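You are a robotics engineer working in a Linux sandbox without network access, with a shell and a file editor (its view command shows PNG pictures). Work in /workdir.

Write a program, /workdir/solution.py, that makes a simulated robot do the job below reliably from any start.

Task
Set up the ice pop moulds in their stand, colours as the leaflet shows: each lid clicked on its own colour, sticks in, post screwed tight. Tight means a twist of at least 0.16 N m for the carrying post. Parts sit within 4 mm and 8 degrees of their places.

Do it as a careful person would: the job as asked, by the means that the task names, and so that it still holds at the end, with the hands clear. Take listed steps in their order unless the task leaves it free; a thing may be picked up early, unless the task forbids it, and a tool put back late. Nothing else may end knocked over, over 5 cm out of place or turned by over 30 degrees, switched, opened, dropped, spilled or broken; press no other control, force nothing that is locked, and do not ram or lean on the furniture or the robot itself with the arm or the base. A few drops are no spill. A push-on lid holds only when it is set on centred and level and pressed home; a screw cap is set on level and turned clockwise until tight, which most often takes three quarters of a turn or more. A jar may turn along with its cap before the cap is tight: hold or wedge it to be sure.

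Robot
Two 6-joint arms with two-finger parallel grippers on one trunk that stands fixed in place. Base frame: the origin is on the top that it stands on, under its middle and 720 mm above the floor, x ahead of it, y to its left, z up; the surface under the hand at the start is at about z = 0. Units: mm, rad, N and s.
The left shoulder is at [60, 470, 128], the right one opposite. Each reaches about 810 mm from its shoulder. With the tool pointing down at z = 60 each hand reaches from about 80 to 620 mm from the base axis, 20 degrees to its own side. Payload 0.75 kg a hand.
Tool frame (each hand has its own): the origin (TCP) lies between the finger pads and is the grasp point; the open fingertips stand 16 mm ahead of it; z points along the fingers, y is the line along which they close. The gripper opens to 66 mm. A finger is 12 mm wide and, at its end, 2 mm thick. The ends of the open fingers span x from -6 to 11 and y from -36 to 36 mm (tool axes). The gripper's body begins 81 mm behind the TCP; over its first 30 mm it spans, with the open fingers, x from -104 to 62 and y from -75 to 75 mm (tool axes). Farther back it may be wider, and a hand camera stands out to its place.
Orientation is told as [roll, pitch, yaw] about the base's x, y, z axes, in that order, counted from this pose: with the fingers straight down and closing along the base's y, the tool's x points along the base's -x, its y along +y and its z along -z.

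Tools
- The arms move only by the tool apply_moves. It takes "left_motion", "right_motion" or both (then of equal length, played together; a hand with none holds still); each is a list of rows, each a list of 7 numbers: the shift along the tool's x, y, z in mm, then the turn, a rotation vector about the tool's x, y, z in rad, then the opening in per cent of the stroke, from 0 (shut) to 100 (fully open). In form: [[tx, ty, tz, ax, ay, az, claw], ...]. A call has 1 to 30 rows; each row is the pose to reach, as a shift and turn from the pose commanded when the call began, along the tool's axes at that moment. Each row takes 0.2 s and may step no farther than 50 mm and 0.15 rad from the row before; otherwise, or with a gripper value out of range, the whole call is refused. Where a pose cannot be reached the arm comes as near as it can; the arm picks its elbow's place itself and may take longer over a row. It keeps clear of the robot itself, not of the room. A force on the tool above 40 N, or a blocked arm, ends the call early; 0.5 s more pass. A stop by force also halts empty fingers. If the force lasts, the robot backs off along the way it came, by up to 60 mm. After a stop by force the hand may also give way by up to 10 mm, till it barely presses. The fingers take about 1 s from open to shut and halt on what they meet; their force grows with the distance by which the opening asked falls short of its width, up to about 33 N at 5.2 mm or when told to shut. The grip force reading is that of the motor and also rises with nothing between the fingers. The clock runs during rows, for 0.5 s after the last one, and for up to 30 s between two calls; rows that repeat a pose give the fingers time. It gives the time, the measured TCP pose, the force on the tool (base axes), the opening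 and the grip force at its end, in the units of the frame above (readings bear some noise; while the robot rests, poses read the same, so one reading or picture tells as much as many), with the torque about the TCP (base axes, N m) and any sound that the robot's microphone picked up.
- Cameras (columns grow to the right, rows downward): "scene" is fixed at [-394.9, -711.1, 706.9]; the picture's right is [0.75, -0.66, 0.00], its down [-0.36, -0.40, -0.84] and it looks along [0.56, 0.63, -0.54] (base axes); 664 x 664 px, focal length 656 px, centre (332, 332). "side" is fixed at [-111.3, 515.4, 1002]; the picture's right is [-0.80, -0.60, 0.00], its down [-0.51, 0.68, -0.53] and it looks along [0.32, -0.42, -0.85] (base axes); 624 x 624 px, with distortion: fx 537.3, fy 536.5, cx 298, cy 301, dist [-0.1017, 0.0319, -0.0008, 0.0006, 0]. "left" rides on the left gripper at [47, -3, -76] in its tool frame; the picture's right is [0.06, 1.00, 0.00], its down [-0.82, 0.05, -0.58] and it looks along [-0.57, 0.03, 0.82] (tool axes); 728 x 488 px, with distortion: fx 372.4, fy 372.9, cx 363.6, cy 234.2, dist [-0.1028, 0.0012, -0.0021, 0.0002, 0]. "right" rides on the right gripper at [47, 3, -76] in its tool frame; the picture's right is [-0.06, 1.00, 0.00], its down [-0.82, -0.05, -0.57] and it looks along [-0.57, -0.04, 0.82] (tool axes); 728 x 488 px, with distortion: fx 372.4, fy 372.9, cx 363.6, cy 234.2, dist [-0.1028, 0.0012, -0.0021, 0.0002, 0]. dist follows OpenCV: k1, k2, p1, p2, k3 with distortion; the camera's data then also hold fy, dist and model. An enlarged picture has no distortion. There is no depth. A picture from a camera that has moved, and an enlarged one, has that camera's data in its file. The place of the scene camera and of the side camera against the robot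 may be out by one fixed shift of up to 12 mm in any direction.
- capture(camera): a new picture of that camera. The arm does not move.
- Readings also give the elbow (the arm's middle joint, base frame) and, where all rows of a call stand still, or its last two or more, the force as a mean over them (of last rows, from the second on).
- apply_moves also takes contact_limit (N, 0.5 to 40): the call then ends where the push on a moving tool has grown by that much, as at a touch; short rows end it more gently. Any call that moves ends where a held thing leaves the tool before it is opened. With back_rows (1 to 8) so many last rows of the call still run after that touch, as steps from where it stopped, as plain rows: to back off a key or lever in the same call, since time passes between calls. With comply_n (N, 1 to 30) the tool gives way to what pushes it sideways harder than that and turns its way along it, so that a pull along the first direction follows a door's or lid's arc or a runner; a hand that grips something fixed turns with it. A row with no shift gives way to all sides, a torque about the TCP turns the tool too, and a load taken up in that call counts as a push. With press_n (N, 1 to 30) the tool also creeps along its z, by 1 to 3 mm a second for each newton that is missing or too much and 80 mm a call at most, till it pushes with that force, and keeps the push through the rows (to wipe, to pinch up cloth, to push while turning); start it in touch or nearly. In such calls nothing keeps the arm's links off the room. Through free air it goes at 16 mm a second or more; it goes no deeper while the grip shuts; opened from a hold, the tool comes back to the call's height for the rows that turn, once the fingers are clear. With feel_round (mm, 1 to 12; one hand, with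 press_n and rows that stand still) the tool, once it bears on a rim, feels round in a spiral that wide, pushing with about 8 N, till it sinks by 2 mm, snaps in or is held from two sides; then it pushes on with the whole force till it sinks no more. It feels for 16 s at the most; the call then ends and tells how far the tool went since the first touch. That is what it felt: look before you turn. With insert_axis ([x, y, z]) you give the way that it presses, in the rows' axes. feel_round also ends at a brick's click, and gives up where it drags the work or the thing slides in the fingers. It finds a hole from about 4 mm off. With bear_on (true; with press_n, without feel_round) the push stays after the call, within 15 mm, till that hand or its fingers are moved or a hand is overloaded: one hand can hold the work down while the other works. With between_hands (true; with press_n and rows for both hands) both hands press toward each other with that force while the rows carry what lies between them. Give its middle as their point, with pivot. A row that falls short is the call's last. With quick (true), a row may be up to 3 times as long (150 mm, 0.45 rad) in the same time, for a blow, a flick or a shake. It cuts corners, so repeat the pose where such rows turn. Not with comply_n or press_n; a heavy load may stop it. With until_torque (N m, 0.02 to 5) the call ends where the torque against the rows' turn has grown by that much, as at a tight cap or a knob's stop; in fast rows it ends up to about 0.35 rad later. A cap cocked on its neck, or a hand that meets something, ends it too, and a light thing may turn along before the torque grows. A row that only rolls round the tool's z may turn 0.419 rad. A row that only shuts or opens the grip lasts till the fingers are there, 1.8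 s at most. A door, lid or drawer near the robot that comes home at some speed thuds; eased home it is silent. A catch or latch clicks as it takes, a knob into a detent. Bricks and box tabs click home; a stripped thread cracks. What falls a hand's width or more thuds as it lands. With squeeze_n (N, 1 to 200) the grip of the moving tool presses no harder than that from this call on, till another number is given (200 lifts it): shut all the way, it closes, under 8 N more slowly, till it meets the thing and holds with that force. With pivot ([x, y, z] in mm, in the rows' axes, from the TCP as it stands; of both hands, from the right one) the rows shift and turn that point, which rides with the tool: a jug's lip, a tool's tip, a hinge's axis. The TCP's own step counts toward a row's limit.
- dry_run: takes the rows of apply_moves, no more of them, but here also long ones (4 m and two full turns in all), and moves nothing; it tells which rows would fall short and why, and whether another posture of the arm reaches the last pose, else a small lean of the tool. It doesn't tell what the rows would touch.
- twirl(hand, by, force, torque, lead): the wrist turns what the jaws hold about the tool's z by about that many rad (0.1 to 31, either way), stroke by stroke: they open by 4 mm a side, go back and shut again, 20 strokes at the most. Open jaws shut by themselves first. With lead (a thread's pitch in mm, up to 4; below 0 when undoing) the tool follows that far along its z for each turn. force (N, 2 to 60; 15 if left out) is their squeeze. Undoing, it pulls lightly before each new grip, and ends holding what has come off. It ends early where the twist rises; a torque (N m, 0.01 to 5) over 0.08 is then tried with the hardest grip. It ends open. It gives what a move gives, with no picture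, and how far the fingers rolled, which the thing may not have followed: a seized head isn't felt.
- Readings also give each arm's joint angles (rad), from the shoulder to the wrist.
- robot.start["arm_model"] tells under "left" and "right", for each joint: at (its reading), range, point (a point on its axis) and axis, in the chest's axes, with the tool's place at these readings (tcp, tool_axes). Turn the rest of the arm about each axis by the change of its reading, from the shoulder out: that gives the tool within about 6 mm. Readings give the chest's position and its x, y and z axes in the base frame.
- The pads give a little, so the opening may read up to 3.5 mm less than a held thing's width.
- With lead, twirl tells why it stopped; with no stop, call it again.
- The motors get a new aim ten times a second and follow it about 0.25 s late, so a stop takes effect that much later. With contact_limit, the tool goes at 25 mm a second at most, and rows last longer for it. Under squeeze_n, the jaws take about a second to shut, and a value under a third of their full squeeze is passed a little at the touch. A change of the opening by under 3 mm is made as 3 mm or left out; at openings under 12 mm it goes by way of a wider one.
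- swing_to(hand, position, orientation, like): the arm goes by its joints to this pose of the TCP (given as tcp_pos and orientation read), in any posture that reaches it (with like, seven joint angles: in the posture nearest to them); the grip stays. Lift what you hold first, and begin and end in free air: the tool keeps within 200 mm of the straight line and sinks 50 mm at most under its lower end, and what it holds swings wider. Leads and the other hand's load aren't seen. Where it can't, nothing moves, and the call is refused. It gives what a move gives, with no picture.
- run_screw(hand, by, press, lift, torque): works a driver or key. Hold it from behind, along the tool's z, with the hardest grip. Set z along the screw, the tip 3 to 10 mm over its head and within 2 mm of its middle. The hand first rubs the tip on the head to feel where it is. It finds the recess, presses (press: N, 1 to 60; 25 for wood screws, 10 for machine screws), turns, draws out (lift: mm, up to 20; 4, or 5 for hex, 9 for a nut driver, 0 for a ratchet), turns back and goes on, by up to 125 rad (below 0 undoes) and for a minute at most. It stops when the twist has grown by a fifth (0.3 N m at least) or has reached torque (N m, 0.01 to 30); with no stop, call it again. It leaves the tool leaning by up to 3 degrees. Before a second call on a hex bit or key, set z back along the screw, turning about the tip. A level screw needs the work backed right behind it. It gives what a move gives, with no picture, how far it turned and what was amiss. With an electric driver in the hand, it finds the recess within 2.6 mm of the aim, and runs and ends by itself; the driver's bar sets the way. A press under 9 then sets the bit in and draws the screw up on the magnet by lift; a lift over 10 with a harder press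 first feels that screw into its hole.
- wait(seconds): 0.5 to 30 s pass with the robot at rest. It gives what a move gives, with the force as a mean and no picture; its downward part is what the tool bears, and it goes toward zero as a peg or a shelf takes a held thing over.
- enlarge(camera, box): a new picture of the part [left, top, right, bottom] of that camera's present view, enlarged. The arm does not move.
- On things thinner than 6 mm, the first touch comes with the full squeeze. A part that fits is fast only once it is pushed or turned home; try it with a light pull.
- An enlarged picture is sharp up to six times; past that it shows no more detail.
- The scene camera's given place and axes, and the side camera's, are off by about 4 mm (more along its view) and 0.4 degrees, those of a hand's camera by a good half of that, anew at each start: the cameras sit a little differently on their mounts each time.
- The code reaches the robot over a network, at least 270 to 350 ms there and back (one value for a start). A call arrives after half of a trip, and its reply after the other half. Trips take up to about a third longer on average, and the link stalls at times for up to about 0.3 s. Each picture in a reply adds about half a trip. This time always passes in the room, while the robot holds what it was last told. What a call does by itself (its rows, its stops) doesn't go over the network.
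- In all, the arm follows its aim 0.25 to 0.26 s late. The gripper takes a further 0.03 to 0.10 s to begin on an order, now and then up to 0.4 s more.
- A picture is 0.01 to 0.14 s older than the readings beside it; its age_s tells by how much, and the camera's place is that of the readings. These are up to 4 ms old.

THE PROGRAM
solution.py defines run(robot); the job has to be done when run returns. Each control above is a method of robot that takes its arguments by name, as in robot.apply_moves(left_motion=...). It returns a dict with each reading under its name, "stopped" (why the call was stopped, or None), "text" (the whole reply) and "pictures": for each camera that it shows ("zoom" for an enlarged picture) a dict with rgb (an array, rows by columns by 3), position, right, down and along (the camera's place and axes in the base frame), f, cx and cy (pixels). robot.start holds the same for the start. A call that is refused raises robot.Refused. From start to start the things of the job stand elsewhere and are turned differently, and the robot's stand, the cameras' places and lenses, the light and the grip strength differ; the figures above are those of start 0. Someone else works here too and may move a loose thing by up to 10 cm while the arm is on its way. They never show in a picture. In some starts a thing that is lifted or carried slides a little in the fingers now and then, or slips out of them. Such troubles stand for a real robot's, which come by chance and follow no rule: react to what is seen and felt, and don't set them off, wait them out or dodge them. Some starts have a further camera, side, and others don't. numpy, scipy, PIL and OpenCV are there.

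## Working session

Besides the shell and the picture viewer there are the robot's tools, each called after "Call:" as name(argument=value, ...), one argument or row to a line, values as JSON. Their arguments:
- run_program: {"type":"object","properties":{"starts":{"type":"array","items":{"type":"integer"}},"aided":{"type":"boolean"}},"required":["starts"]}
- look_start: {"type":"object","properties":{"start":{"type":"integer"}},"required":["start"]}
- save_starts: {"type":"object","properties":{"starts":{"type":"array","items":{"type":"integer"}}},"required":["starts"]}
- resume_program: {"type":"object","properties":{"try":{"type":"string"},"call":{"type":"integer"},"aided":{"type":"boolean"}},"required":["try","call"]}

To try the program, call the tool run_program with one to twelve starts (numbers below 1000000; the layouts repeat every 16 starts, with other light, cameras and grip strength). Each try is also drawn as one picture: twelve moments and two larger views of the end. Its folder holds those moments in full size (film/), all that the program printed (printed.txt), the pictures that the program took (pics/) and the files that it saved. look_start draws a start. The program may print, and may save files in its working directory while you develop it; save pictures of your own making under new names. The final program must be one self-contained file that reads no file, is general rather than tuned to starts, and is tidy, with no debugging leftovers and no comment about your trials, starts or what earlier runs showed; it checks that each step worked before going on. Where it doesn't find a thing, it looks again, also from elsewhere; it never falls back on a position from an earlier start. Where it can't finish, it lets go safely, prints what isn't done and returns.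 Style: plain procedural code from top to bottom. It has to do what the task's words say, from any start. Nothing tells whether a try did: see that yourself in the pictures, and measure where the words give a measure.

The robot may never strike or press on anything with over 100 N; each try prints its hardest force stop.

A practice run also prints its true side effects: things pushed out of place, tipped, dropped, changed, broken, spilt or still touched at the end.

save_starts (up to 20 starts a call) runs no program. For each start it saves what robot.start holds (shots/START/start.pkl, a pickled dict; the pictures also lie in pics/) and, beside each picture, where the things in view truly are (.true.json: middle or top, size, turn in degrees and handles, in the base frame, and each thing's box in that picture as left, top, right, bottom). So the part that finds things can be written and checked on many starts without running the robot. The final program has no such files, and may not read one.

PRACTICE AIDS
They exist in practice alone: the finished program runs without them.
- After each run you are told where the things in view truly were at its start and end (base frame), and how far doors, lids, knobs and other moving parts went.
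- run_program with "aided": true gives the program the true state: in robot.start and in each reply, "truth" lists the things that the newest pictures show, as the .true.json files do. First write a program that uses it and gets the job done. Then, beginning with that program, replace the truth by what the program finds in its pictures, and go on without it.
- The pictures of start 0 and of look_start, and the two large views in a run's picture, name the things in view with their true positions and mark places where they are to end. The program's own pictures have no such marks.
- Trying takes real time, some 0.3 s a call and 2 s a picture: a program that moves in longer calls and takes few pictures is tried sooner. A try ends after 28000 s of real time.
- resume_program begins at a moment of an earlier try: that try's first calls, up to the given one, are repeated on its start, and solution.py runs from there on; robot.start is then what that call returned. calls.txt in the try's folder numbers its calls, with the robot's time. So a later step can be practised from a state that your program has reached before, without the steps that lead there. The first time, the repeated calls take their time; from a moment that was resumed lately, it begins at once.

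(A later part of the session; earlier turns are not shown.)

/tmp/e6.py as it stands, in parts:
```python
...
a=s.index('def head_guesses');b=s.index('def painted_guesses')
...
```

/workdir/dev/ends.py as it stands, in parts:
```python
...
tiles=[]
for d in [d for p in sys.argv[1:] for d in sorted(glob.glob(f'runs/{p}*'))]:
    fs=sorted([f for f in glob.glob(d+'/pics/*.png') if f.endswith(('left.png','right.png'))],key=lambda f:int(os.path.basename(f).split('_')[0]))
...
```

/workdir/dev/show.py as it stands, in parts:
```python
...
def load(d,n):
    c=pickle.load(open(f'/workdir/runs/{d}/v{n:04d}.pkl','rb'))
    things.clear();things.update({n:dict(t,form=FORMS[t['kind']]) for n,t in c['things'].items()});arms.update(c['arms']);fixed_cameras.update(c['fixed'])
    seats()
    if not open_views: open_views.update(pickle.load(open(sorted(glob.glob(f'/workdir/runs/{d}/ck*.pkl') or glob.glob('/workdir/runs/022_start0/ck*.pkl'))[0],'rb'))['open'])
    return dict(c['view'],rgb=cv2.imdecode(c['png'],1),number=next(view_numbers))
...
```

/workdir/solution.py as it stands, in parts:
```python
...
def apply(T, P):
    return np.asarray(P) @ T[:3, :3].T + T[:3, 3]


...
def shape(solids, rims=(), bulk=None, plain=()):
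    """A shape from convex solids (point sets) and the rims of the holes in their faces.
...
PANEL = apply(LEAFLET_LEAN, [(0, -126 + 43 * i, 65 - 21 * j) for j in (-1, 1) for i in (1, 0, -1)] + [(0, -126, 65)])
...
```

Call:
run_program(
  starts=[105,106,107,108],
)

```text
start 105: the program ran to its end; ended at 2132 s after 870 calls; force stops 0; side effects: none; picture: runs/060_start105/film.png
truly, at the start (base frame, mm): red mould middle [317.0, 544.0, 44.0], turned 14.0 degrees; pop stick middle [213.0, -200.0, 61.0], turned -109.0 degrees; orange mould middle [385.0, 245.0, 44.0], turned 91.0 degrees; pop stick middle [198.0, -243.0, 61.0], turned -109.0 degrees; yellow mould middle [27.0, 118.0, 44.0], turned 156.0 degrees; pop stick middle [184.0, -285.0, 61.0], turned -109.0 degrees; green mould middle [459.0, 440.0, 44.0], turned -85.0 degrees; pop stick middle [171.0, -186.0, 61.0], turned -109.0 degrees; blue mould middle [447.0, 215.0, 44.0], turned -72.0 degrees; pop stick middle [157.0, -228.0, 61.0], turned -109.0 degrees; purple mould middle [460.0, 100.0, 44.0], turned -73.0 degrees; pop stick middle [142.0, -271.0, 61.0], turned -109.0 degrees; red lid middle [394.0, -412.0, 9.0], turned 26.0 degrees; orange lid middle [423.0, -55.0, 9.0], turned 129.0 degrees; yellow lid middle [143.0, 58.0, 9.0], turned 46.0 degrees; green lid middle [462.0, -232.0, 9.0], turned 3.0 degrees
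truly, at the end (base frame, mm): red mould middle [315.0, 155.0, 52.0], turned 90.0 degrees; pop stick middle [236.0, 155.0, 94.0], turned -89.0 degrees; orange mould middle [315.0, 70.0, 52.0], turned 90.0 degrees; pop stick middle [235.0, 70.0, 94.0], turned -90.0 degrees; yellow mould middle [316.0, -14.0, 52.0], turned 90.0 degrees; pop stick middle [235.0, -15.0, 94.0], turned -92.0 degrees; green mould middle [236.0, 155.0, 52.0], turned 90.0 degrees; pop stick middle [315.0, 155.0, 94.0], turned 90.0 degrees; blue mould middle [235.0, 69.0, 52.0], turned 90.0 degrees; pop stick middle [315.0, 70.0, 94.0], turned 91.0 degrees; purple mould middle [235.0, -15.0, 52.0], turned -90.0 degrees; pop stick middle [316.0, -14.0, 94.0], turned -90.0 degrees; red lid middle [315.0, 155.0, 98.0], turned 89.0 degrees; orange lid middle [315.0, 70.0, 98.0], turned -89.0 degrees; yellow lid middle [316.0, -14.0, 98.0], turned 90.0 degrees; green lid middle [236.0, 155.0, 98.0], turned -90.0 degrees
there is no room for that grip on the post
the post did not go in
the green lid slipped out of the fingers
the green lid did not stay in its place
the stick 3 did not go in
done

start 106: the program ran to its end; ended at 2010 s after 789 calls; force stops 0; side effects: none; picture: runs/060_start106/film.png
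truly, at the start (base frame, mm): red mould middle [71.0, 92.0, 44.0], turned -6.0 degrees; pop stick middle [239.0, -279.0, 61.0], turned -87.0 degrees; orange mould middle [205.0, 360.0, 28.0], turned 64.0 degrees; pop stick middle [242.0, -324.0, 61.0], turned -87.0 degrees; yellow mould middle [136.0, 209.0, 44.0], turned 131.0 degrees; pop stick middle [244.0, -369.0, 61.0], turned -87.0 degrees; green mould middle [480.0, 287.0, 44.0], turned -131.0 degrees; pop stick middle [195.0, -282.0, 61.0], turned -87.0 degrees; blue mould middle [401.0, 290.0, 44.0], turned -138.0 degrees; pop stick middle [198.0, -327.0, 61.0], turned -87.0 degrees; purple mould middle [408.0, 195.0, 44.0], turned 32.0 degrees; pop stick middle [200.0, -372.0, 61.0], turned -87.0 degrees; red lid middle [353.0, -416.0, 9.0], turned 169.0 degrees; orange lid middle [409.0, -187.0, 9.0], turned 45.0 degrees; yellow lid middle [411.0, 39.0, 9.0], turned -151.0 degrees; green lid middle [396.0, -259.0, 9.0], turned -175.0 degrees
truly, at the end (base frame, mm): red mould middle [316.0, 54.0, 52.0], turned 90.0 degrees; pop stick middle [236.0, 54.0, 94.0], turned 90.0 degrees; orange mould middle [315.0, -29.0, 52.0], turned 90.0 degrees; pop stick middle [235.0, -31.0, 94.0], turned 90.0 degrees; yellow mould middle [315.0, -115.0, 52.0], turned 90.0 degrees; pop stick middle [236.0, -115.0, 94.0], turned 89.0 degrees; green mould middle [236.0, 54.0, 52.0], turned -90.0 degrees; pop stick middle [316.0, 55.0, 94.0], turned 92.0 degrees; blue mould middle [236.0, -31.0, 52.0], turned -90.0 degrees; pop stick middle [315.0, -29.0, 94.0], turned 91.0 degrees; purple mould middle [236.0, -115.0, 52.0], turned -90.0 degrees; pop stick middle [315.0, -116.0, 94.0], turned -90.0 degrees; red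 lid middle [316.0, 54.0, 98.0], turned 90.0 degrees; orange lid middle [315.0, -29.0, 98.0], turned 90.0 degrees; yellow lid middle [315.0, -115.0, 98.0], turned 91.0 degrees; green lid middle [236.0, 54.0, 98.0], turned -90.0 degrees
the post slipped out of the fingers
the purple lid slipped out of the fingers
the left hand did not get there (None)
done

start 107: the program ran to its end; ended at 2111 s after 871 calls; force stops 0; side effects: none; picture: runs/060_start107/film.png
truly, at the start (base frame, mm): red mould middle [449.0, 208.0, 44.0], turned 115.0 degrees; pop stick middle [232.0, -185.0, 61.0], turned -90.0 degrees; orange mould middle [282.0, 516.0, 44.0], turned 22.0 degrees; pop stick middle [232.0, -230.0, 61.0], turned -90.0 degrees; yellow mould middle [2.0, 200.0, 44.0], turned 61.0 degrees; pop stick middle [232.0, -275.0, 61.0], turned -90.0 degrees; green mould middle [399.0, 289.0, 44.0], turned -22.0 degrees; pop stick middle [188.0, -185.0, 61.0], turned -90.0 degrees; blue mould middle [434.0, 420.0, 44.0], turned 63.0 degrees; pop stick middle [188.0, -230.0, 61.0], turned -90.0 degrees; purple mould middle [43.0, 306.0, 44.0], turned 49.0 degrees; pop stick middle [188.0, -275.0, 61.0], turned -90.0 degrees; red lid middle [449.0, -270.0, 9.0], turned -175.0 degrees; orange lid middle [85.0, -345.0, 9.0], turned -172.0 degrees; yellow lid middle [492.0, -138.0, 9.0], turned -140.0 degrees; green lid middle [390.0, -1.0, 9.0], turned -48.0 degrees
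truly, at the end (base frame, mm): red mould middle [315.0, 154.0, 52.0], turned -90.0 degrees; pop stick middle [236.0, 155.0, 94.0], turned 89.0 degrees; orange mould middle [314.0, 69.0, 52.0], turned -90.0 degrees; pop stick middle [236.0, 71.0, 94.0], turned 90.0 degrees; yellow mould middle [314.0, -14.0, 52.0], turned 90.0 degrees; pop stick middle [235.0, -15.0, 94.0], turned 89.0 degrees; green mould middle [236.0, 155.0, 52.0], turned -90.0 degrees; pop stick middle [315.0, 155.0, 94.0], turned -91.0 degrees; blue mould middle [235.0, 71.0, 52.0], turned 90.0 degrees; pop stick middle [314.0, 70.0, 94.0], turned -90.0 degrees; purple mould middle [234.0, -15.0, 52.0], turned 90.0 degrees; pop stick middle [314.0, -14.0, 94.0], turned 90.0 degrees; red lid middle [315.0, 154.0, 98.0], turned 90.0 degrees; orange lid middle [314.0, 69.0, 98.0], turned 90.0 degrees; yellow lid middle [314.0, -14.0, 98.0], turned -90.0 degrees; green lid middle [236.0, 155.0, 98.0], turned -90.0 degrees
the post slipped out of the fingers
the right hand did not get there (None)
done

start 108: the program ran to its end; ended at 1652 s after 682 calls; force stops 0; side effects: none; picture: runs/060_start108/film.png
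truly, at the start (base frame, mm): red mould middle [428.0, 380.0, 44.0], turned 20.0 degrees; pop stick middle [247.0, -257.0, 61.0], turned -91.0 degrees; orange mould middle [423.0, 42.0, 44.0], turned 133.0 degrees; pop stick middle [245.0, -302.0, 61.0], turned -91.0 degrees; yellow mould middle [146.0, -6.0, 44.0], turned -40.0 degrees; pop stick middle [244.0, -347.0, 61.0], turned -91.0 degrees; green mould middle [432.0, 125.0, 44.0], turned 91.0 degrees; pop stick middle [203.0, -256.0, 61.0], turned -91.0 degrees; blue mould middle [25.0, 256.0, 44.0], turned -91.0 degrees; pop stick middle [201.0, -301.0, 61.0], turned -91.0 degrees; purple mould middle [413.0, 233.0, 44.0], turned -62.0 degrees; pop stick middle [200.0, -346.0, 61.0], turned -91.0 degrees; red lid middle [66.0, -316.0, 9.0], turned 39.0 degrees; orange lid middle [483.0, -285.0, 9.0], turned -40.0 degrees; yellow lid middle [337.0, -361.0, 9.0], turned -30.0 degrees; green lid middle [223.0, -463.0, 9.0], turned -89.0 degrees
truly, at the end (base frame, mm): red mould middle [315.0, 55.0, 52.0], turned 90.0 degrees; pop stick middle [314.0, -30.0, 94.0], turned 91.0 degrees; orange mould middle [314.0, -30.0, 52.0], turned 90.0 degrees; pop stick middle [235.0, -29.0, 94.0], turned 90.0 degrees; yellow mould middle [315.0, -115.0, 52.0], turned -90.0 degrees; pop stick middle [235.0, -115.0, 94.0], turned 90.0 degrees; green mould middle [235.0, 54.0, 52.0], turned 90.0 degrees; pop stick middle [315.0, 55.0, 94.0], turned 90.0 degrees; blue mould middle [235.0, -29.0, 52.0], turned -90.0 degrees; pop stick middle [234.0, 54.0, 94.0], turned -90.0 degrees; purple mould middle [235.0, -115.0, 52.0], turned 90.0 degrees; pop stick middle [316.0, -115.0, 94.0], turned 90.0 degrees; red lid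 middle [315.0, 55.0, 98.0], turned -90.0 degrees; orange lid middle [314.0, -30.0, 98.0], turned -89.0 degrees; yellow lid middle [315.0, -115.0, 98.0], turned -90.0 degrees; green lid middle [235.0, 54.0, 98.0], turned 90.0 degrees
done
```

Call:
run_program(
  starts=[109,110,111,112],
)

```text
start 109: the program ran to its end; ended at 1856 s after 757 calls; force stops 0; side effects: none; picture: runs/061_start109/film.png
truly, at the start (base frame, mm): red mould middle [363.0, 529.0, 44.0], turned 111.0 degrees; pop stick middle [153.0, -118.0, 61.0], turned -94.0 degrees; orange mould middle [141.0, 152.0, 44.0], turned 143.0 degrees; pop stick middle [149.0, -162.0, 61.0], turned -94.0 degrees; yellow mould middle [277.0, 520.0, 44.0], turned 169.0 degrees; pop stick middle [146.0, -207.0, 61.0], turned -94.0 degrees; green mould middle [410.0, 66.0, 44.0], turned -120.0 degrees; pop stick middle [109.0, -114.0, 61.0], turned -94.0 degrees; blue mould middle [425.0, 370.0, 44.0], turned -147.0 degrees; pop stick middle [105.0, -159.0, 61.0], turned -94.0 degrees; purple mould middle [76.0, 242.0, 44.0], turned -152.0 degrees; pop stick middle [102.0, -204.0, 61.0], turned -94.0 degrees; red lid middle [572.0, -236.0, 9.0], turned -146.0 degrees; orange lid middle [340.0, -255.0, 9.0], turned -81.0 degrees; yellow lid middle [391.0, -55.0, 9.0], turned 102.0 degrees; green lid middle [461.0, -109.0, 9.0], turned 78.0 degrees
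truly, at the end (base frame, mm): red mould middle [315.0, 155.0, 52.0], turned 90.0 degrees; pop stick middle [235.0, 155.0, 94.0], turned -90.0 degrees; orange mould middle [314.0, 69.0, 52.0], turned -90.0 degrees; pop stick middle [234.0, 71.0, 94.0], turned -90.0 degrees; yellow mould middle [315.0, -14.0, 52.0], turned 90.0 degrees; pop stick middle [235.0, -15.0, 94.0], turned -90.0 degrees; green mould middle [235.0, 155.0, 52.0], turned -90.0 degrees; pop stick middle [315.0, 155.0, 94.0], turned 89.0 degrees; blue mould middle [234.0, 71.0, 52.0], turned -90.0 degrees; pop stick middle [314.0, 69.0, 94.0], turned 90.0 degrees; purple mould middle [235.0, -15.0, 52.0], turned -90.0 degrees; pop stick middle [315.0, -14.0, 94.0], turned 90.0 degrees; red lid middle [315.0, 155.0, 98.0], turned -91.0 degrees; orange lid middle [314.0, 69.0, 98.0], turned 90.0 degrees; yellow lid middle [315.0, -14.0, 98.0], turned 90.0 degrees; green lid middle [235.0, 155.0, 98.0], turned 90.0 degrees
the purple lid is not between the fingers
the purple lid is not where it was
done

start 110: the program ran to its end; ended at 2029 s after 871 calls; force stops 0; side effects: none; picture: runs/061_start110/film.png
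truly, at the start (base frame, mm): red mould middle [124.0, 140.0, 44.0], turned -108.0 degrees; pop stick middle [225.0, -170.0, 61.0], turned -89.0 degrees; orange mould middle [415.0, 217.0, 44.0], turned -28.0 degrees; pop stick middle [226.0, -215.0, 61.0], turned -89.0 degrees; yellow mould middle [422.0, 308.0, 44.0], turned -70.0 degrees; pop stick middle [226.0, -260.0, 61.0], turned -89.0 degrees; green mould middle [444.0, 433.0, 44.0], turned 78.0 degrees; pop stick middle [181.0, -170.0, 61.0], turned -89.0 degrees; blue mould middle [168.0, 286.0, 44.0], turned 126.0 degrees; pop stick middle [182.0, -215.0, 61.0], turned -89.0 degrees; purple mould middle [420.0, 57.0, 44.0], turned -93.0 degrees; pop stick middle [182.0, -260.0, 61.0], turned -89.0 degrees; red lid middle [423.0, -287.0, 9.0], turned 30.0 degrees; orange lid middle [45.0, -173.0, 9.0], turned 176.0 degrees; yellow lid middle [326.0, -346.0, 9.0], turned 176.0 degrees; green lid middle [308.0, -265.0, 9.0], turned -8.0 degrees
truly, at the end (base frame, mm): red mould middle [315.0, 156.0, 52.0], turned -90.0 degrees; pop stick middle [235.0, 154.0, 94.0], turned 91.0 degrees; orange mould middle [315.0, 69.0, 52.0], turned -90.0 degrees; pop stick middle [234.0, 71.0, 94.0], turned 90.0 degrees; yellow mould middle [316.0, -15.0, 52.0], turned 90.0 degrees; pop stick middle [236.0, -15.0, 94.0], turned 90.0 degrees; green mould middle [235.0, 154.0, 52.0], turned 91.0 degrees; pop stick middle [315.0, 156.0, 94.0], turned 89.0 degrees; blue mould middle [234.0, 71.0, 52.0], turned -90.0 degrees; pop stick middle [315.0, 69.0, 94.0], turned 91.0 degrees; purple mould middle [236.0, -15.0, 52.0], turned 90.0 degrees; pop stick middle [316.0, -15.0, 94.0], turned -90.0 degrees; red lid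 middle [315.0, 156.0, 98.0], turned 90.0 degrees; orange lid middle [315.0, 69.0, 98.0], turned 90.0 degrees; yellow lid middle [316.0, -15.0, 98.0], turned 90.0 degrees; green lid middle [235.0, 154.0, 98.0], turned -89.0 degrees
the purple lid slipped out of the fingers
the fingers did not close on the purple lid
the stick 3 did not go in
done

start 111: the program ran to its end; ended at 1494 s after 631 calls; force stops 0; side effects: none; picture: runs/061_start111/film.png
truly, at the start (base frame, mm): red mould middle [104.0, 122.0, 44.0], turned 9.0 degrees; pop stick middle [260.0, -305.0, 61.0], turned -98.0 degrees; orange mould middle [156.0, 272.0, 44.0], turned 176.0 degrees; pop stick middle [254.0, -349.0, 61.0], turned -98.0 degrees; yellow mould middle [413.0, 40.0, 44.0], turned -155.0 degrees; pop stick middle [247.0, -394.0, 61.0], turned -98.0 degrees; green mould middle [443.0, 360.0, 44.0], turned -154.0 degrees; pop stick middle [216.0, -298.0, 61.0], turned -98.0 degrees; blue mould middle [411.0, 224.0, 44.0], turned 130.0 degrees; pop stick middle [210.0, -343.0, 61.0], turned -98.0 degrees; purple mould middle [108.0, -75.0, 44.0], turned -95.0 degrees; pop stick middle [204.0, -388.0, 61.0], turned -98.0 degrees; red lid middle [363.0, -370.0, 9.0], turned -76.0 degrees; orange lid middle [376.0, -451.0, 9.0], turned -162.0 degrees; yellow lid middle [342.0, -234.0, 9.0], turned -28.0 degrees; green lid middle [414.0, -211.0, 9.0], turned -76.0 degrees
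truly, at the end (base frame, mm): red mould middle [316.0, 56.0, 52.0], turned 90.0 degrees; pop stick middle [236.0, 56.0, 94.0], turned -90.0 degrees; orange mould middle [315.0, -29.0, 52.0], turned 90.0 degrees; pop stick middle [235.0, -30.0, 94.0], turned -88.0 degrees; yellow mould middle [315.0, -115.0, 52.0], turned -90.0 degrees; pop stick middle [235.0, -115.0, 94.0], turned 89.0 degrees; green mould middle [235.0, 56.0, 52.0], turned -90.0 degrees; pop stick middle [316.0, 56.0, 94.0], turned 91.0 degrees; blue mould middle [235.0, -30.0, 52.0], turned 90.0 degrees; pop stick middle [315.0, -29.0, 94.0], turned -91.0 degrees; purple mould middle [235.0, -115.0, 52.0], turned -90.0 degrees; pop stick middle [315.0, -114.0, 94.0], turned 90.0 degrees; red lid middle [316.0, 56.0, 98.0], turned -90.0 degrees; orange lid middle [315.0, -29.0, 98.0], turned 90.0 degrees; yellow lid middle [315.0, -115.0, 98.0], turned -90.0 degrees; green lid middle [235.0, 56.0, 98.0], turned 90.0 degrees
done

start 112: the program ran to its end; ended at 1775 s after 751 calls; force stops 0; side effects: none; picture: runs/061_start112/film.png
truly, at the start (base frame, mm): red mould middle [398.0, 266.0, 44.0], turned -159.0 degrees; pop stick middle [248.0, -193.0, 61.0], turned -90.0 degrees; orange mould middle [404.0, 80.0, 44.0], turned 138.0 degrees; pop stick middle [247.0, -238.0, 61.0], turned -90.0 degrees; yellow mould middle [124.0, 104.0, 44.0], turned 21.0 degrees; pop stick middle [247.0, -283.0, 61.0], turned -90.0 degrees; green mould middle [42.0, 201.0, 44.0], turned -144.0 degrees; pop stick middle [204.0, -192.0, 61.0], turned -90.0 degrees; blue mould middle [167.0, 277.0, 44.0], turned -99.0 degrees; pop stick middle [203.0, -237.0, 61.0],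 turned -90.0 degrees; purple mould middle [478.0, 407.0, 44.0], turned -164.0 degrees; pop stick middle [203.0, -282.0, 61.0], turned -90.0 degrees; red lid middle [87.0, -20.0, 9.0], turned -76.0 degrees; orange lid middle [459.0, -351.0, 9.0], turned -86.0 degrees; yellow lid middle [407.0, -13.0, 9.0], turned 176.0 degrees; green lid middle [476.0, -250.0, 9.0], turned -59.0 degrees
truly, at the end (base frame, mm): red mould middle [315.0, 154.0, 52.0], turned -90.0 degrees; pop stick middle [235.0, 154.0, 94.0], turned 91.0 degrees; orange mould middle [315.0, 70.0, 52.0], turned 90.0 degrees; pop stick middle [235.0, 71.0, 94.0], turned -90.0 degrees; yellow mould middle [316.0, -15.0, 52.0], turned 90.0 degrees; pop stick middle [235.0, -15.0, 94.0], turned -89.0 degrees; green mould middle [235.0, 155.0, 52.0], turned -90.0 degrees; pop stick middle [315.0, 155.0, 94.0], turned -89.0 degrees; blue mould middle [235.0, 71.0, 52.0], turned 90.0 degrees; pop stick middle [315.0, 70.0, 94.0], turned 90.0 degrees; purple mould middle [235.0, -15.0, 52.0], turned 90.0 degrees; pop stick middle [316.0, -15.0, 94.0], turned 91.0 degrees; red lid middle [315.0, 154.0, 98.0], turned -90.0 degrees; orange lid middle [315.0, 70.0, 98.0], turned 90.0 degrees; yellow lid middle [316.0, -15.0, 98.0], turned -90.0 degrees; green lid middle [235.0, 155.0, 98.0], turned -90.0 degrees
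done
```

```bash
cd /workdir && for d in runs/059* runs/060* runs/061*; do echo $d $(ls $d/pics/*.png | sort -t/ -k4 -n | tail -7 | xargs -n1 basename | tr '\n' ' '); done; tail -25 runs/059_start103/calls.txt; grep -n "def inspect_stand" -A48 solution.py
```

```text
runs/059_start101 800_zoom.png 808_right.png 813_left.png 815_left.png 817_left.png 820_left.png 822_left.png
runs/059_start102 767_zoom.png 774_right.png 777_right.png 779_right.png 781_right.png 784_right.png 788_right.png
runs/059_start103 828_zoom.png 835_right.png 840_left.png 843_left.png 845_left.png 849_left.png 852_left.png
runs/059_start104 753_zoom.png 759_right.png 762_right.png 764_right.png 766_right.png 770_right.png 773_right.png
runs/060_start105 905_zoom.png 912_right.png 917_left.png 920_left.png 924_left.png 927_left.png 931_left.png
runs/060_start106 828_zoom.png 836_right.png 839_right.png 841_right.png 844_right.png 846_right.png 848_right.png
runs/060_start107 911_zoom.png 918_right.png 924_left.png 926_left.png 929_left.png 932_left.png 935_left.png
runs/060_start108 719_zoom.png 726_right.png 729_right.png 731_right.png 734_right.png 737_right.png 740_right.png
runs/061_start109 791_zoom.png 798_right.png 803_left.png 806_left.png 810_left.png 813_left.png 816_left.png
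runs/061_start110 904_zoom.png 916_right.png 921_left.png 924_left.png 926_left.png 929_left.png 931_left.png
runs/061_start111 668_zoom.png 674_right.png 677_right.png 679_right.png 682_right.png 684_right.png 687_right.png
runs/061_start112 785_zoom.png 793_right.png 798_left.png 801_left.png 803_left.png 807_left.png 810_left.png
768 1796.4 s apply_moves
769 1798.0 s apply_moves
770 1800.0 s apply_moves
771 1803.7 s apply_moves
772 1804.9 s apply_moves
773 1807.3 s apply_moves
774 1807.7 s capture
775 1812.5 s apply_moves
776 1815.0 s apply_moves
777 1819.5 s apply_moves
778 1823.7 s apply_moves
779 1824.1 s capture
780 1828.0 s apply_moves
781 1828.3 s capture
782 1832.9 s apply_moves
783 1833.2 s capture
784 1838.7 s apply_moves
785 1843.2 s apply_moves
786 1845.8 s apply_moves
787 1846.1 s capture
788 1851.5 s apply_moves
789 1853.7 s apply_moves
790 1854.0 s capture
791 1859.3 s apply_moves
792 1860.7 s apply_moves
2003:def inspect_stand(robot):
2004-    """Look at the stand from several sides; a mould that leans in its slot is to be put in anew."""
2005-    slots = {name: things[name]["seat"] for name in guests("stand") if name in done and name != "post"}
2006-    leans = {name: [] for name in slots}
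2007-    for views in look_about(robot, things["stand"]["T"][:3, 3], 5 if slots else 0):
2008-        if sight_thing(views[-1], "stand", True):
2009-            for name, slot in slots.items():
2010-                leans[name] += mould_lean(views[-1], name, slot)
2011-    for name, slot in slots.items():
2012-        if len(leans[name]) > 1 and norm(np.median(leans[name], axis=0)[3:5]) > 0.08:
2013-            print("the %s leans" % name)
2014-            plate = shift(0, 0, DEPTH["mould"])
2015-            things[name]["seat"] = slot @ plate @ twist(np.median(leans[name], axis=0)) @ inv(plate)
2016-            move_thing(name, things["stand"]["T"] @ things[name]["seat"])
2017-            done.discard(name)
2018-
2019-
2020-# ---------------------------------------------------------------- picking and placing
2021-
2022-# The heights over its seat to which a part is lowered in turn, each with how far it may stay above.
2023-WAYS_IN = dict(mould=[(DEPTH["mould"] - 14, 4.5), (0, 4.5)], lid=[(1, 4.5)],
2024-               stick=[(DEPTH["stick"] - 8, 4.5), (0, 14)], post=[(-1, 4.5)])
2025-
2026-
2027-def squared_up(grip, kind):
2028-    """The pose of a part in the tool's frame once the fingers have centred and straightened it; a rim only turns."""
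2029-    axis = abs(grip[1, :2]).argmax()
2030-    across = grip[:3, axis] * np.sign(grip[1, axis])
2031-    if kind == "post":
2032-        across = unit(np.array([0, 1, 0]) - grip[1, 2] * grip[:3, 2])
2033-    point = held_point(kind, grip)
2034-    turn = np.cross(across, (0, 1, 0))
2035-    if kind in ("mould", "lid"):
2036-        turn = turn @ grip[:3, 2] * grip[:3, 2]
2037-    return shift(point[0], 0, point[2]) @ twist(np.r_[0, 0, 0, turn]) @ shift(*-point) @ grip
2038-
2039-
2040-def holder_of(name):
2041-    return holder_of(things[name]["host"]) if things[name]["host"] else name
2042-
2043-
2044-def place_of(name):
2045-    host = things[name]["host"]
2046-    return host, inv(things[host]["T"]) @ things[name]["T"] if host else things[name]["T"]
2047-
2048-
2049-def back_off(robot, hand):
2050-    glide(robot, hand, tool(hand) @ shift(0, 0, -BACK))
2051-
```

```bash
cd /workdir && cat > dev/ends2.py <<'E'
import sys,glob,cv2,numpy as np,os
tiles=[]
for d in [d for p in sys.argv[1:] for d in sorted(glob.glob(f'runs/{p}*'))]:
    fs=sorted([f for f in glob.glob(d+'/pics/*.png') if f.endswith(('left.png','right.png'))],key=lambda f:int(os.path.basename(f).split('_')[0]))
    best=None
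    for f in fs[-5:]:
        im=cv2.imread(f);h,s,v=cv2.split(cv2.cvtColor(im,cv2.COLOR_BGR2HSV));h=h.astype(int)*2
        m=[(abs((h-c+180)%360-180)<w)&(s>110)&(v>50) for c,w in((212,20),(274,20))]
        big=[]
        for k in m:
            n,l,st,c=cv2.connectedComponentsWithStats(k.astype(np.uint8))
            big.append((st[1:,4].max(),c[1+st[1:,4].argmax()]) if n>1 else (0,np.zeros(2)))
        sc=min(b[0] for b in big)
        if best is None or sc>best[0]: best=(sc,im,big[0][1]*.7+big[1][1]*.3)
    _,im,c=best;x=int(np.clip(c[0]-180,0,im.shape[1]-360));y=int(np.clip(c[1]-140,0,im.shape[0]-300))
    t=im[y:y+300,x:x+360].copy();cv2.putText(t,d.split('start')[1],(4,18),0,.6,(0,255,255),2);tiles.append(t)
cv2.imwrite('v/a.png',np.vstack([np.hstack(tiles[k:k+4]) for k in range(0,len(tiles),4)]))
E
python dev/ends2.py 059 060 061; ls runs/059_start101/pics/*.png | head -30 | xargs -n1 basename | tr '\n' ' '; grep -n "def read_leaflet" -A45 solution.py
```

```text
000_left.png 000_right.png 000_scene.png 000_side.png 009_scene.png 010_side.png 016_left.png 022_left.png 026_left.png 030_left.png 034_left.png 041_right.png 045_right.png 051_right.png 055_right.png 059_right.png 061_right.png 064_right.png 067_right.png 072_right.png 079_left.png 081_left.png 086_left.png 091_left.png 099_right.png 101_right.png 113_right.png 115_right.png 124_right.png 132_left.png 
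```

View /workdir/v/a.png

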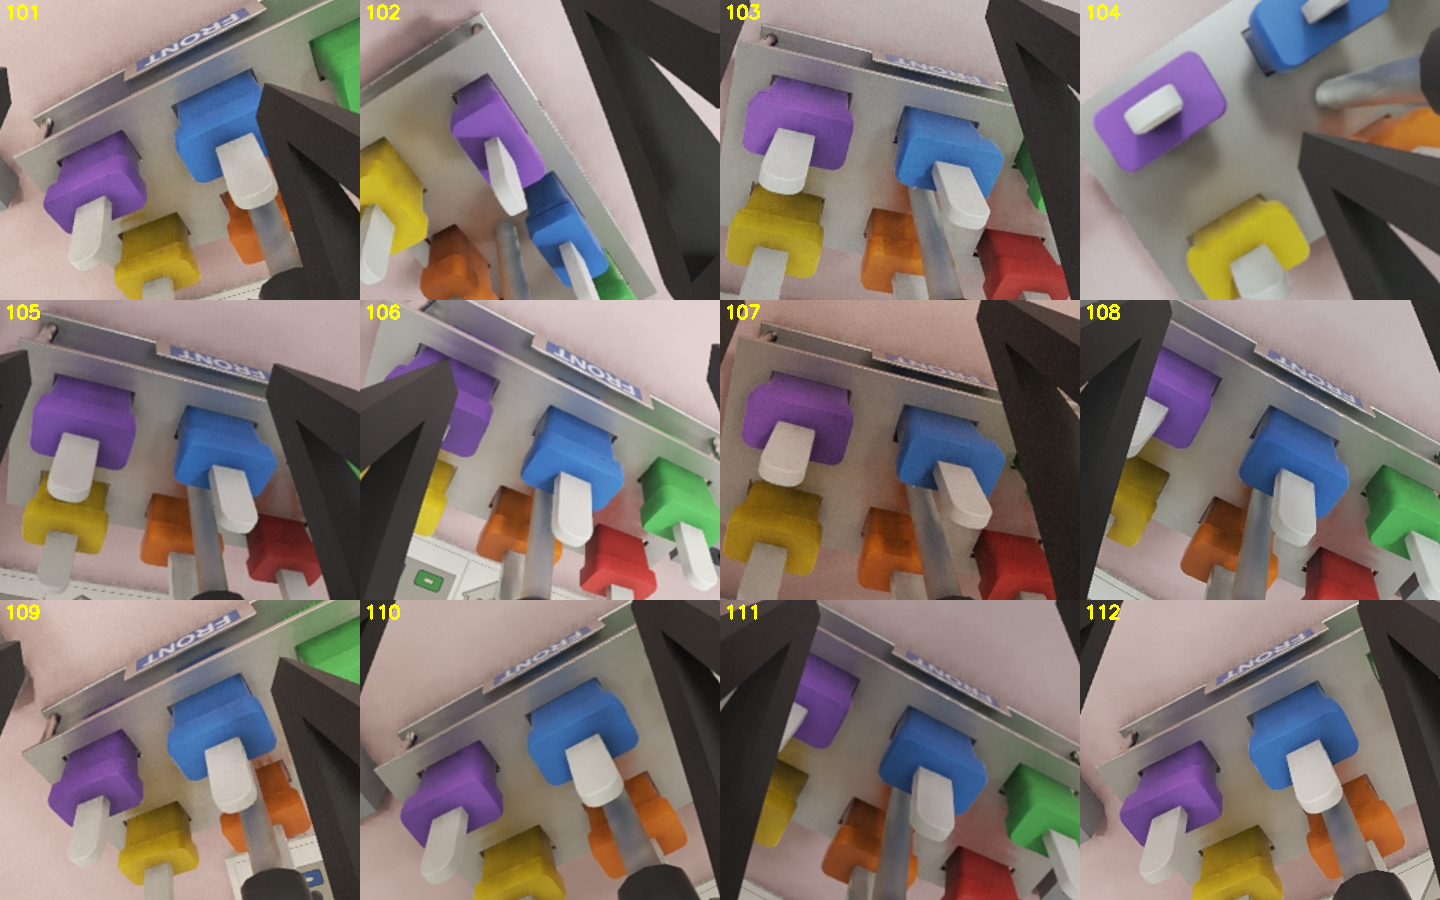

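```bash
cd /workdir && grep -n -i "leaflet" solution.py | head -30; python - <<'E'
import glob,cv2,numpy as np,os
tiles=[]
for d in sorted(glob.glob('runs/059*')+glob.glob('runs/060*')+glob.glob('runs/061*')):
    f=d+'/pics/000_scene.png'
    im=cv2.imread(f); t=cv2.resize(im[100:460,424:664],None,fx=1.1,fy=1.1,interpolation=cv2.INTER_CUBIC)
    cv2.putText(t,d.split('start')[1],(4,18),0,.6,(0,0,255),2);tiles.append(t)
cv2.imwrite('v/b.png',np.vstack([np.hstack(tiles[k:k+6]) for k in range(0,12,6)]))
E
ls runs/059_start101/pics/*zoom.png | head
```

```text
389:LEAFLET_LEAN = pose(rot_y(np.radians(30)))
390:PANEL = apply(LEAFLET_LEAN, [(0, -126 + 43 * i, 65 - 21 * j) for j in (-1, 1) for i in (1, 0, -1)] + [(0, -126, 65)])
398:SHEET = apply(LEAFLET_LEAN, box(0, 0.5, -210, 210, 0, 300))
414:    leaflet=shape([SHEET], bulk=[np.vstack([SHEET, [(192, -210, 0), (192, 210, 0)]])]),
958:def find_leaflet(views):
959:    """Find the leaflet by its plan of the stand; it gives the pose, the slots' colours and how sure they are."""
970:    near = best_views(views, "leaflet", T, FORMS["leaflet"], 5)
972:    T = fit(near, FORMS["leaflet"], None, T, flat(*spot), (4, 4, 0.5, 0.002, 0.002, 0.05), screens)["T"]
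1021:        if name not in but and thing["kind"] not in ("robot", "leaflet"):
1153:    What looks like a stick right at the leaflet is the leaflet's own white edge.
1159:    if kind == "stick" and gap(form, T, FORMS["leaflet"], things["leaflet"]["T"]) < 10:
1490:    """Calibrate the cameras and arms, read the leaflet and find all things."""
1513:            T, colours, sure = find_leaflet(views)
1517:            add_thing("leaflet", "leaflet", level(T))
1522:        raise Failed("the leaflet cannot be read")
runs/059_start101/pics/600_zoom.png
runs/059_start101/pics/626_zoom.png
runs/059_start101/pics/649_zoom.png
runs/059_start101/pics/673_zoom.png
runs/059_start101/pics/697_zoom.png
runs/059_start101/pics/725_zoom.png
runs/059_start101/pics/753_zoom.png
runs/059_start101/pics/778_zoom.png
runs/059_start101/pics/800_zoom.png
```

View /workdir/v/b.png

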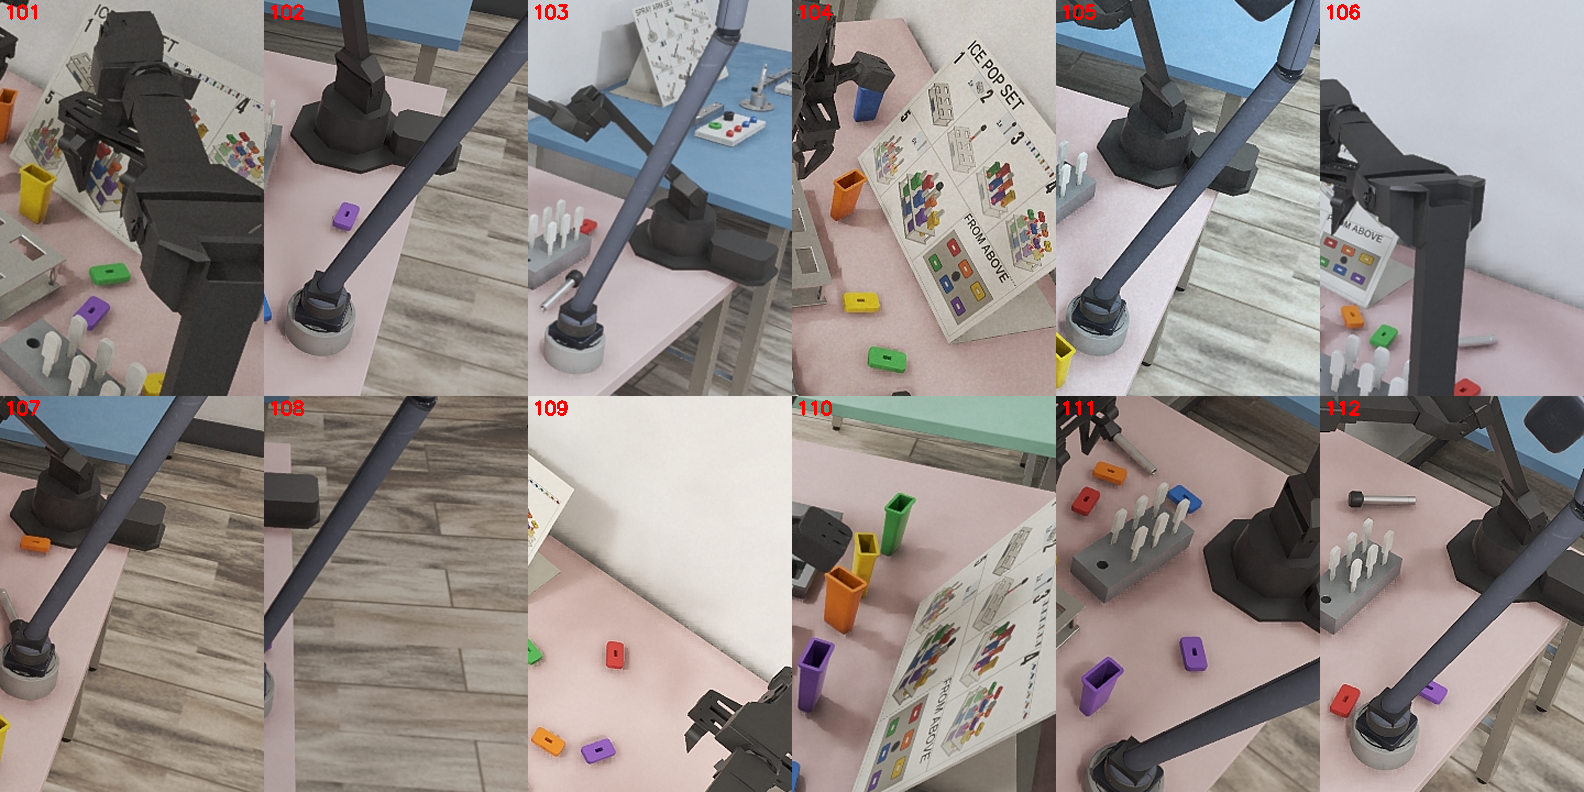

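```bash
cd /workdir && sed -n 386,400p solution.py; sed -n 958,982p solution.py; grep -n "did not get there" -B16 -A3 solution.py; cat runs/059_start101/pics/009_scene.json | head -c 600
```

```text
PLATE, FLOOR, MOULD_SEAT, MOULD_TOP, LID_PLUG, STICK_BLADE = 59.0, 5.0, 8.0, 88.0, 7.0, 65.0
SLOTS = [shift(85 * i, 40 * j, MOULD_SEAT) for j in (-1, 1) for i in (1, 0, -1)]
STICK_SEATS = [shift(45 * i, 22 * j, 7) for i in (-1, 0, 1) for j in (-1, 1)]
LEAFLET_LEAN = pose(rot_y(np.radians(30)))
PANEL = apply(LEAFLET_LEAN, [(0, -126 + 43 * i, 65 - 21 * j) for j in (-1, 1) for i in (1, 0, -1)] + [(0, -126, 65)])

LID_CAP = np.vstack([ring(27.35, 15.35, LID_PLUG, 6.3), ring(27.25, 15.25, 17, 6.3)])
FLANGE = np.vstack([ring(27.6, 15.6, 84, 6.3), ring(27.5, 15.5, MOULD_TOP, 6.3)])
STUD = turned((3.9, PLATE), (3.9, PLATE + 11), (3, PLATE + 12), n=12)
LEGS = [turned((4.8, FLOOR), (4.8, PLATE - 3), x=125 * i, y=60 * j, n=12) for i in (-1, 1) for j in (-1, 1)]
BLOCK = box(-115, 75, -40, 40, 0, 41)
BLOCK_HOLE = (circle(9, 41, -90, 0, 12), True)
SHEET = apply(LEAFLET_LEAN, box(0, 0.5, -210, 210, 0, 300))
MOULD_BODY = np.vstack([ring(21, 8.4, 0, 3.3), ring(22, 9.4, 1, 4.3), ring(25, 13, 84, 4.3)])
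LID_SEAT = shift(0, 0, MOULD_TOP - LID_PLUG)
def find_leaflet(views):
    """Find the leaflet by its plan of the stand; it gives the pose, the slots' colours and how sure they are."""
    spot, steps = np.array([500.0, 0, 0]), np.array([8, 8, 0.17])
    for counts in ((16, 55, 3), (4, 4, 5)):
        grid = spot + steps * np.array(list(itertools.product(*[range(-n, n + 1) for n in counts])))
        cells = PANEL - PANEL[6] * (1, 1, 0)
        turns = Rotation.from_rotvec(grid * UP).as_matrix()
        P = np.einsum("nij,kj->nki", turns, cells) + grid[:, None] * (1, 1, 0)
        seen = colours_at(views, P, COLOURS + ("dark",), things)
        best = (seen[:6, :, :6].max(2).sum(0) + seen[6, :, 6]).argmax()
        spot, steps = grid[best], steps / 4
    T = flat(*spot) @ shift(*PANEL[6] * (-1, -1, 0))
    near = best_views(views, "leaflet", T, FORMS["leaflet"], 5)
    screens = [screens_for(view) for view in near]
    T = fit(near, FORMS["leaflet"], None, T, flat(*spot), (4, 4, 0.5, 0.002, 0.002, 0.05), screens)["T"]
    seen = seen[:6, best, :6]
    order = max(itertools.permutations(range(6)), key=lambda order: seen[order, range(6)].sum())
    return T, [COLOURS[k] for k in order], seen[order, range(6)].min()


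def twins_of(name, colour):
    """The known things that have the same colour as a part."""
    return [other for other, thing in things.items() if other != name and thing["colour"] == colour]


1291-        ways.append([raised(hand, U, rng.uniform(110, 260)) for U in via])
1292-    best, margin = None, -6.0
1293-    for way in ways:
1294-        found = path_margin(hand, [start] + way + [goal], margin)
1295-        if found > margin:
1296-            best, margin = way, found
1297-        if margin >= 0:
1298-            break
1299-    if best is None:
1300-        raise Failed("no clear way for the %s hand" % hand)
1301-    reply = drive(robot, hand, [q for q in best if min(abs(q - start).max(), abs(q - goal).max()) > 0.01] + [goal])
1302-    check_move(hand, reply, T, 25)
1303-
1304-
1305-def check_move(hand, reply, T, within):
1306-    if reply["stopped"] or norm(tool(hand)[:3, 3] - T[:3, 3]) > within:
1307:        raise Failed("the %s hand did not get there (%s)" % (hand, reply["stopped"]))
1308-
1309-
1310-def park(robot, hand):
{"position": [-290.8, -585.5, 758.4], "right": [0.8048, -0.5935, 0.0], "down": [-0.4019, -0.5449, -0.7359], "along": [0.4368, 0.5923, -0.677], "f": 657.2, "cx": 332.0, "cy": 332.0, "age_s": 0.132}
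```

```bash
cd /workdir && cat > dev/panels.py <<'E'
import sys,glob,cv2,numpy as np,os,json,itertools
sys.path.insert(0,'.')
import solution as S
from scipy.spatial.transform import Rotation
def proj(c,P):
    d=P-np.array(c['position']);z=d@np.array(c['along']);x=d@np.array(c['right'])/z;y=d@np.array(c['down'])/z
    r=x*x+y*y;k=c.get('dist',[0,0]);f=1+k[0]*r+k[1]*r*r
    ok=(z>50)&(r<1.6)
    return np.stack([c['f']*x*f+c['cx'],c['f']*y*f+c['cy']],-1),ok
grid=np.array([500.,0,0])+np.array([5,5,.08])*np.array(list(itertools.product(range(-25,26),range(-80,81),range(-6,7))))
cells=S.PANEL-S.PANEL[6]*(1,1,0)
R=Rotation.from_rotvec(grid*S.UP).as_matrix()
P=np.einsum('nij,kj->nki',R,cells)+grid[:,None]*(1,1,0)
tiles=[]
for d in [d for p in sys.argv[1:] for d in sorted(glob.glob(f'runs/{p}*'))]:
    best=None
    for f in sorted(glob.glob(d+'/pics/*.png')):
        if int(os.path.basename(f).split('_')[0])>75 or 'zoom' in f: continue
        im=cv2.imread(f);c=json.load(open(f[:-3]+'json'))
        hsv=cv2.cvtColor(im,cv2.COLOR_BGR2HSV);h=hsv[...,0].astype(int)*2
        lab=np.zeros(h.shape,np.uint8)
        for i,(cc,w) in enumerate(((0,12),(26,13),(52,12),(122,40),(212,25),(280,30))):
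            lab[(abs((h-cc+180)%360-180)<=w)&(hsv[...,1]>85)&(hsv[...,2]>40)]=1<<i
        lab=cv2.dilate(lab,np.ones((3,3),np.uint8))
        u,ok=proj(c,P[:,:6]);u=np.nan_to_num(u).clip(-9,9999).round().astype(int)
        ok&=(u[...,0]>=0)&(u[...,0]<im.shape[1])&(u[...,1]>=0)&(u[...,1]<im.shape[0])
        L=np.where(ok,lab[u[...,1].clip(0,im.shape[0]-1),u[...,0].clip(0,im.shape[1]-1)],0)
        o=np.bitwise_or.reduce(L,1);n=np.unpackbits(o.astype(np.uint8)[:,None],axis=1).sum(1)
        k=np.flatnonzero(n==n.max());k=k[len(k)//2]
        Q=S.apply(S.LEAFLET_LEAN,[(0,-126+a,65+b) for a,b in((85,75),(-85,75),(-85,-60),(85,-60))])-S.PANEL[6]*(1,1,0)
        q,_=proj(c,Q@R[k].T+grid[k]*(1,1,0));sc=(int(n.max()),cv2.contourArea(q.astype(np.float32)))
        if best is None or sc>best[0]: best=(sc,im,q)
    sc,im,q=best
    t=cv2.warpPerspective(im,cv2.getPerspectiveTransform(q.astype(np.float32),np.float32([(0,0),(220,0),(220,175),(0,175)])),(220,175))
    cv2.putText(t,d.split('start')[1],(4,16),0,.5,(0,0,255),2);tiles.append(t)
cv2.imwrite('v/b.png',np.vstack([np.hstack(tiles[k:k+6]) for k in range(0,len(tiles),6)]))
E
python dev/panels.py 059 060 061
```

```text
(no output)
```

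View /workdir/v/b.png

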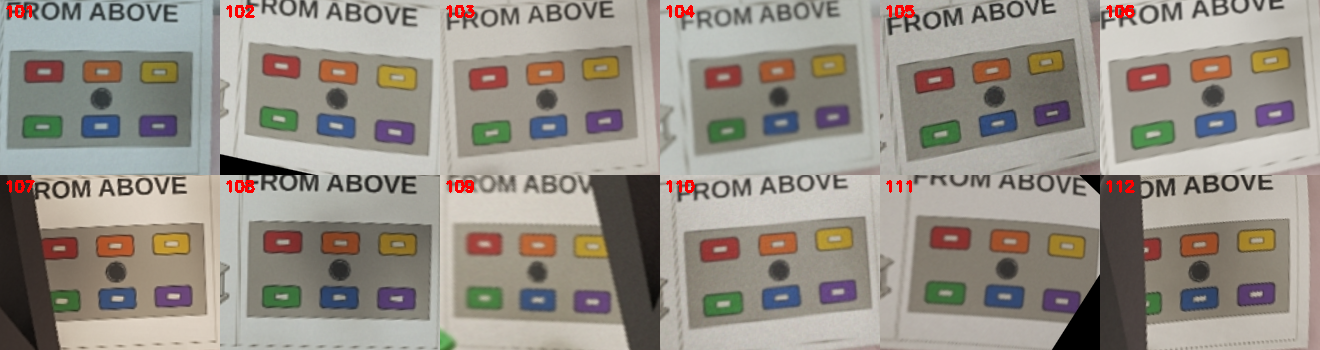

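```bash
cd /workdir && grep -n -i "roll\|torque\|tight" dev/h.py | head; for d in runs/058_start79 runs/058_start80 runs/058_start82; do echo $d; grep -i "roll\|torq\|tight" $d/dev.txt | cut -c1-170 | head -24; done
```

```text
86:wrapf('roll',lambda o,r,h,by,*a,**k:D('  roll',round(by,2),'q6 %.2f'%arms[h]['read'][5],'M',o[1]))
88:wrapf('screw_post',lambda o,r:(flush_view(),STATE['extra'].update(tight=1)))
99:            if not STATE['extra'].get('tight') and not guests('red mould'): real_screw(robot)
runs/058_start79
[126 387]   roll 3.6 q6 1.59 M 0.04
[128 392]   roll -3.59 q6 -2.00 M -0.01
[135 412]   roll 3.6 q6 1.59 M 0.07
[137 418]   roll -3.59 q6 -1.99 M -0.05
[143 436]   roll 3.6 q6 1.59 M 0.03
[145 441]   roll -3.59 q6 -2.00 M -0.03
[150 455]   roll 3.6 q6 1.59 M 0.06
[152 460]   roll -3.59 q6 -2.00 M -0.02
[158 476]   roll 3.6 q6 1.59 M 0.1
[160 482]   roll -3.59 q6 -2.00 M -0.04
[165 491]   !! apply_moves stopped in row 6 (right hand): the torque grew by the amount asked; the commanded pose is now the measured one {'stopped in row 6 (right hand)'
[166 492]   roll 3.6 q6 -1.36 M -0.22
[168 495]   roll 0.04 q6 -1.34 M 0.24
[169 496]   roll 0.04 q6 -1.30 M 0.25
[170 498]   roll 0.04 q6 -1.26 M 0.25
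[171 500]   roll 0.04 q6 -1.22 M 0.33
[172 502]   roll 0.04 q6 -1.18 M 0.31
[173 503]   roll 0.04 q6 -1.15 M 0.35
runs/058_start80
[124 366]   roll 3.6 q6 1.59 M 0.08
[126 372]   roll -3.59 q6 -2.00 M -0.04
[133 391]   roll 3.6 q6 1.59 M 0.1
[135 396]   roll -3.59 q6 -2.00 M -0.05
[141 412]   roll 3.6 q6 1.60 M 0.02
[143 418]   roll -3.6 q6 -2.00 M -0.03
[149 432]   roll 3.6 q6 1.59 M 0.05
[151 437]   roll -3.6 q6 -2.00 M -0.05
[156 452]   roll 3.6 q6 1.60 M 0.09
[158 456]   roll -3.6 q6 -2.00 M -0.06
[164 468]   !! apply_moves stopped in row 11 (left hand): the torque grew by the amount asked; the commanded pose is now the measured one {'stopped in row 11 (left hand)'
[165 469]   roll 3.6 q6 -0.83 M -0.26
[167 472]   roll 0.04 q6 -0.80 M 0.25
[168 474]   roll 0.04 q6 -0.76 M 0.31
[169 475]   roll 0.04 q6 -0.73 M 0.33
[170 477]   roll 0.04 q6 -0.69 M 0.34
runs/058_start82
[107 330]   roll 3.6 q6 1.59 M 0.1
[109 336]   roll -3.59 q6 -2.00 M -0.05
[114 349]   roll 3.6 q6 1.59 M 0.05
[116 354]   roll -3.59 q6 -2.00 M -0.02
[122 371]   roll 3.6 q6 1.59 M 0.07
[124 376]   roll -3.59 q6 -2.00 M 0.01
[129 391]   roll 3.6 q6 1.59 M 0.04
[131 396]   roll -3.59 q6 -2.00 M -0.04
[137 411]   roll 3.6 q6 1.59 M 0.06
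[139 416]   roll -3.59 q6 -2.00 M -0.03
[143 425]   !! apply_moves stopped in row 10 (left hand): the torque grew by the amount asked; the commanded pose is now the measured one {'stopped in row 10 (left hand)'
[144 426]   roll 3.6 q6 -0.91 M -0.21
[146 428]   roll 0.04 q6 -0.88 M 0.28
[147 430]   roll 0.04 q6 -0.84 M 0.26
[148 432]   roll 0.04 q6 -0.80 M 0.3
[149 434]   roll 0.04 q6 -0.77 M 0.34
```

```bash
cd /workdir && md5sum solution.py runs/059_start101/solution.py runs/061_start112/solution.py && cat runs/059*/printed.txt runs/060*/printed.txt runs/061*/printed.txt | sort | uniq -c
```

```text
a5661b14eb528bee94fb0f595ea02963  solution.py
a5661b14eb528bee94fb0f595ea02963  runs/059_start101/solution.py
a5661b14eb528bee94fb0f595ea02963  runs/061_start112/solution.py
     12 done
      1 the fingers did not close on the purple lid
      1 the green lid did not stay in its place
      1 the green lid slipped out of the fingers
      1 the left hand did not get there (None)
      1 the post did not go in
      2 the post slipped out of the fingers
      1 the purple lid is not between the fingers
      2 the purple lid is not where it was
      2 the purple lid slipped out of the fingers
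      1 the red mould is not where it was
      2 the right hand did not get there (None)
      2 the stick 3 did not go in
      1 there is no room for that grip on the post
```

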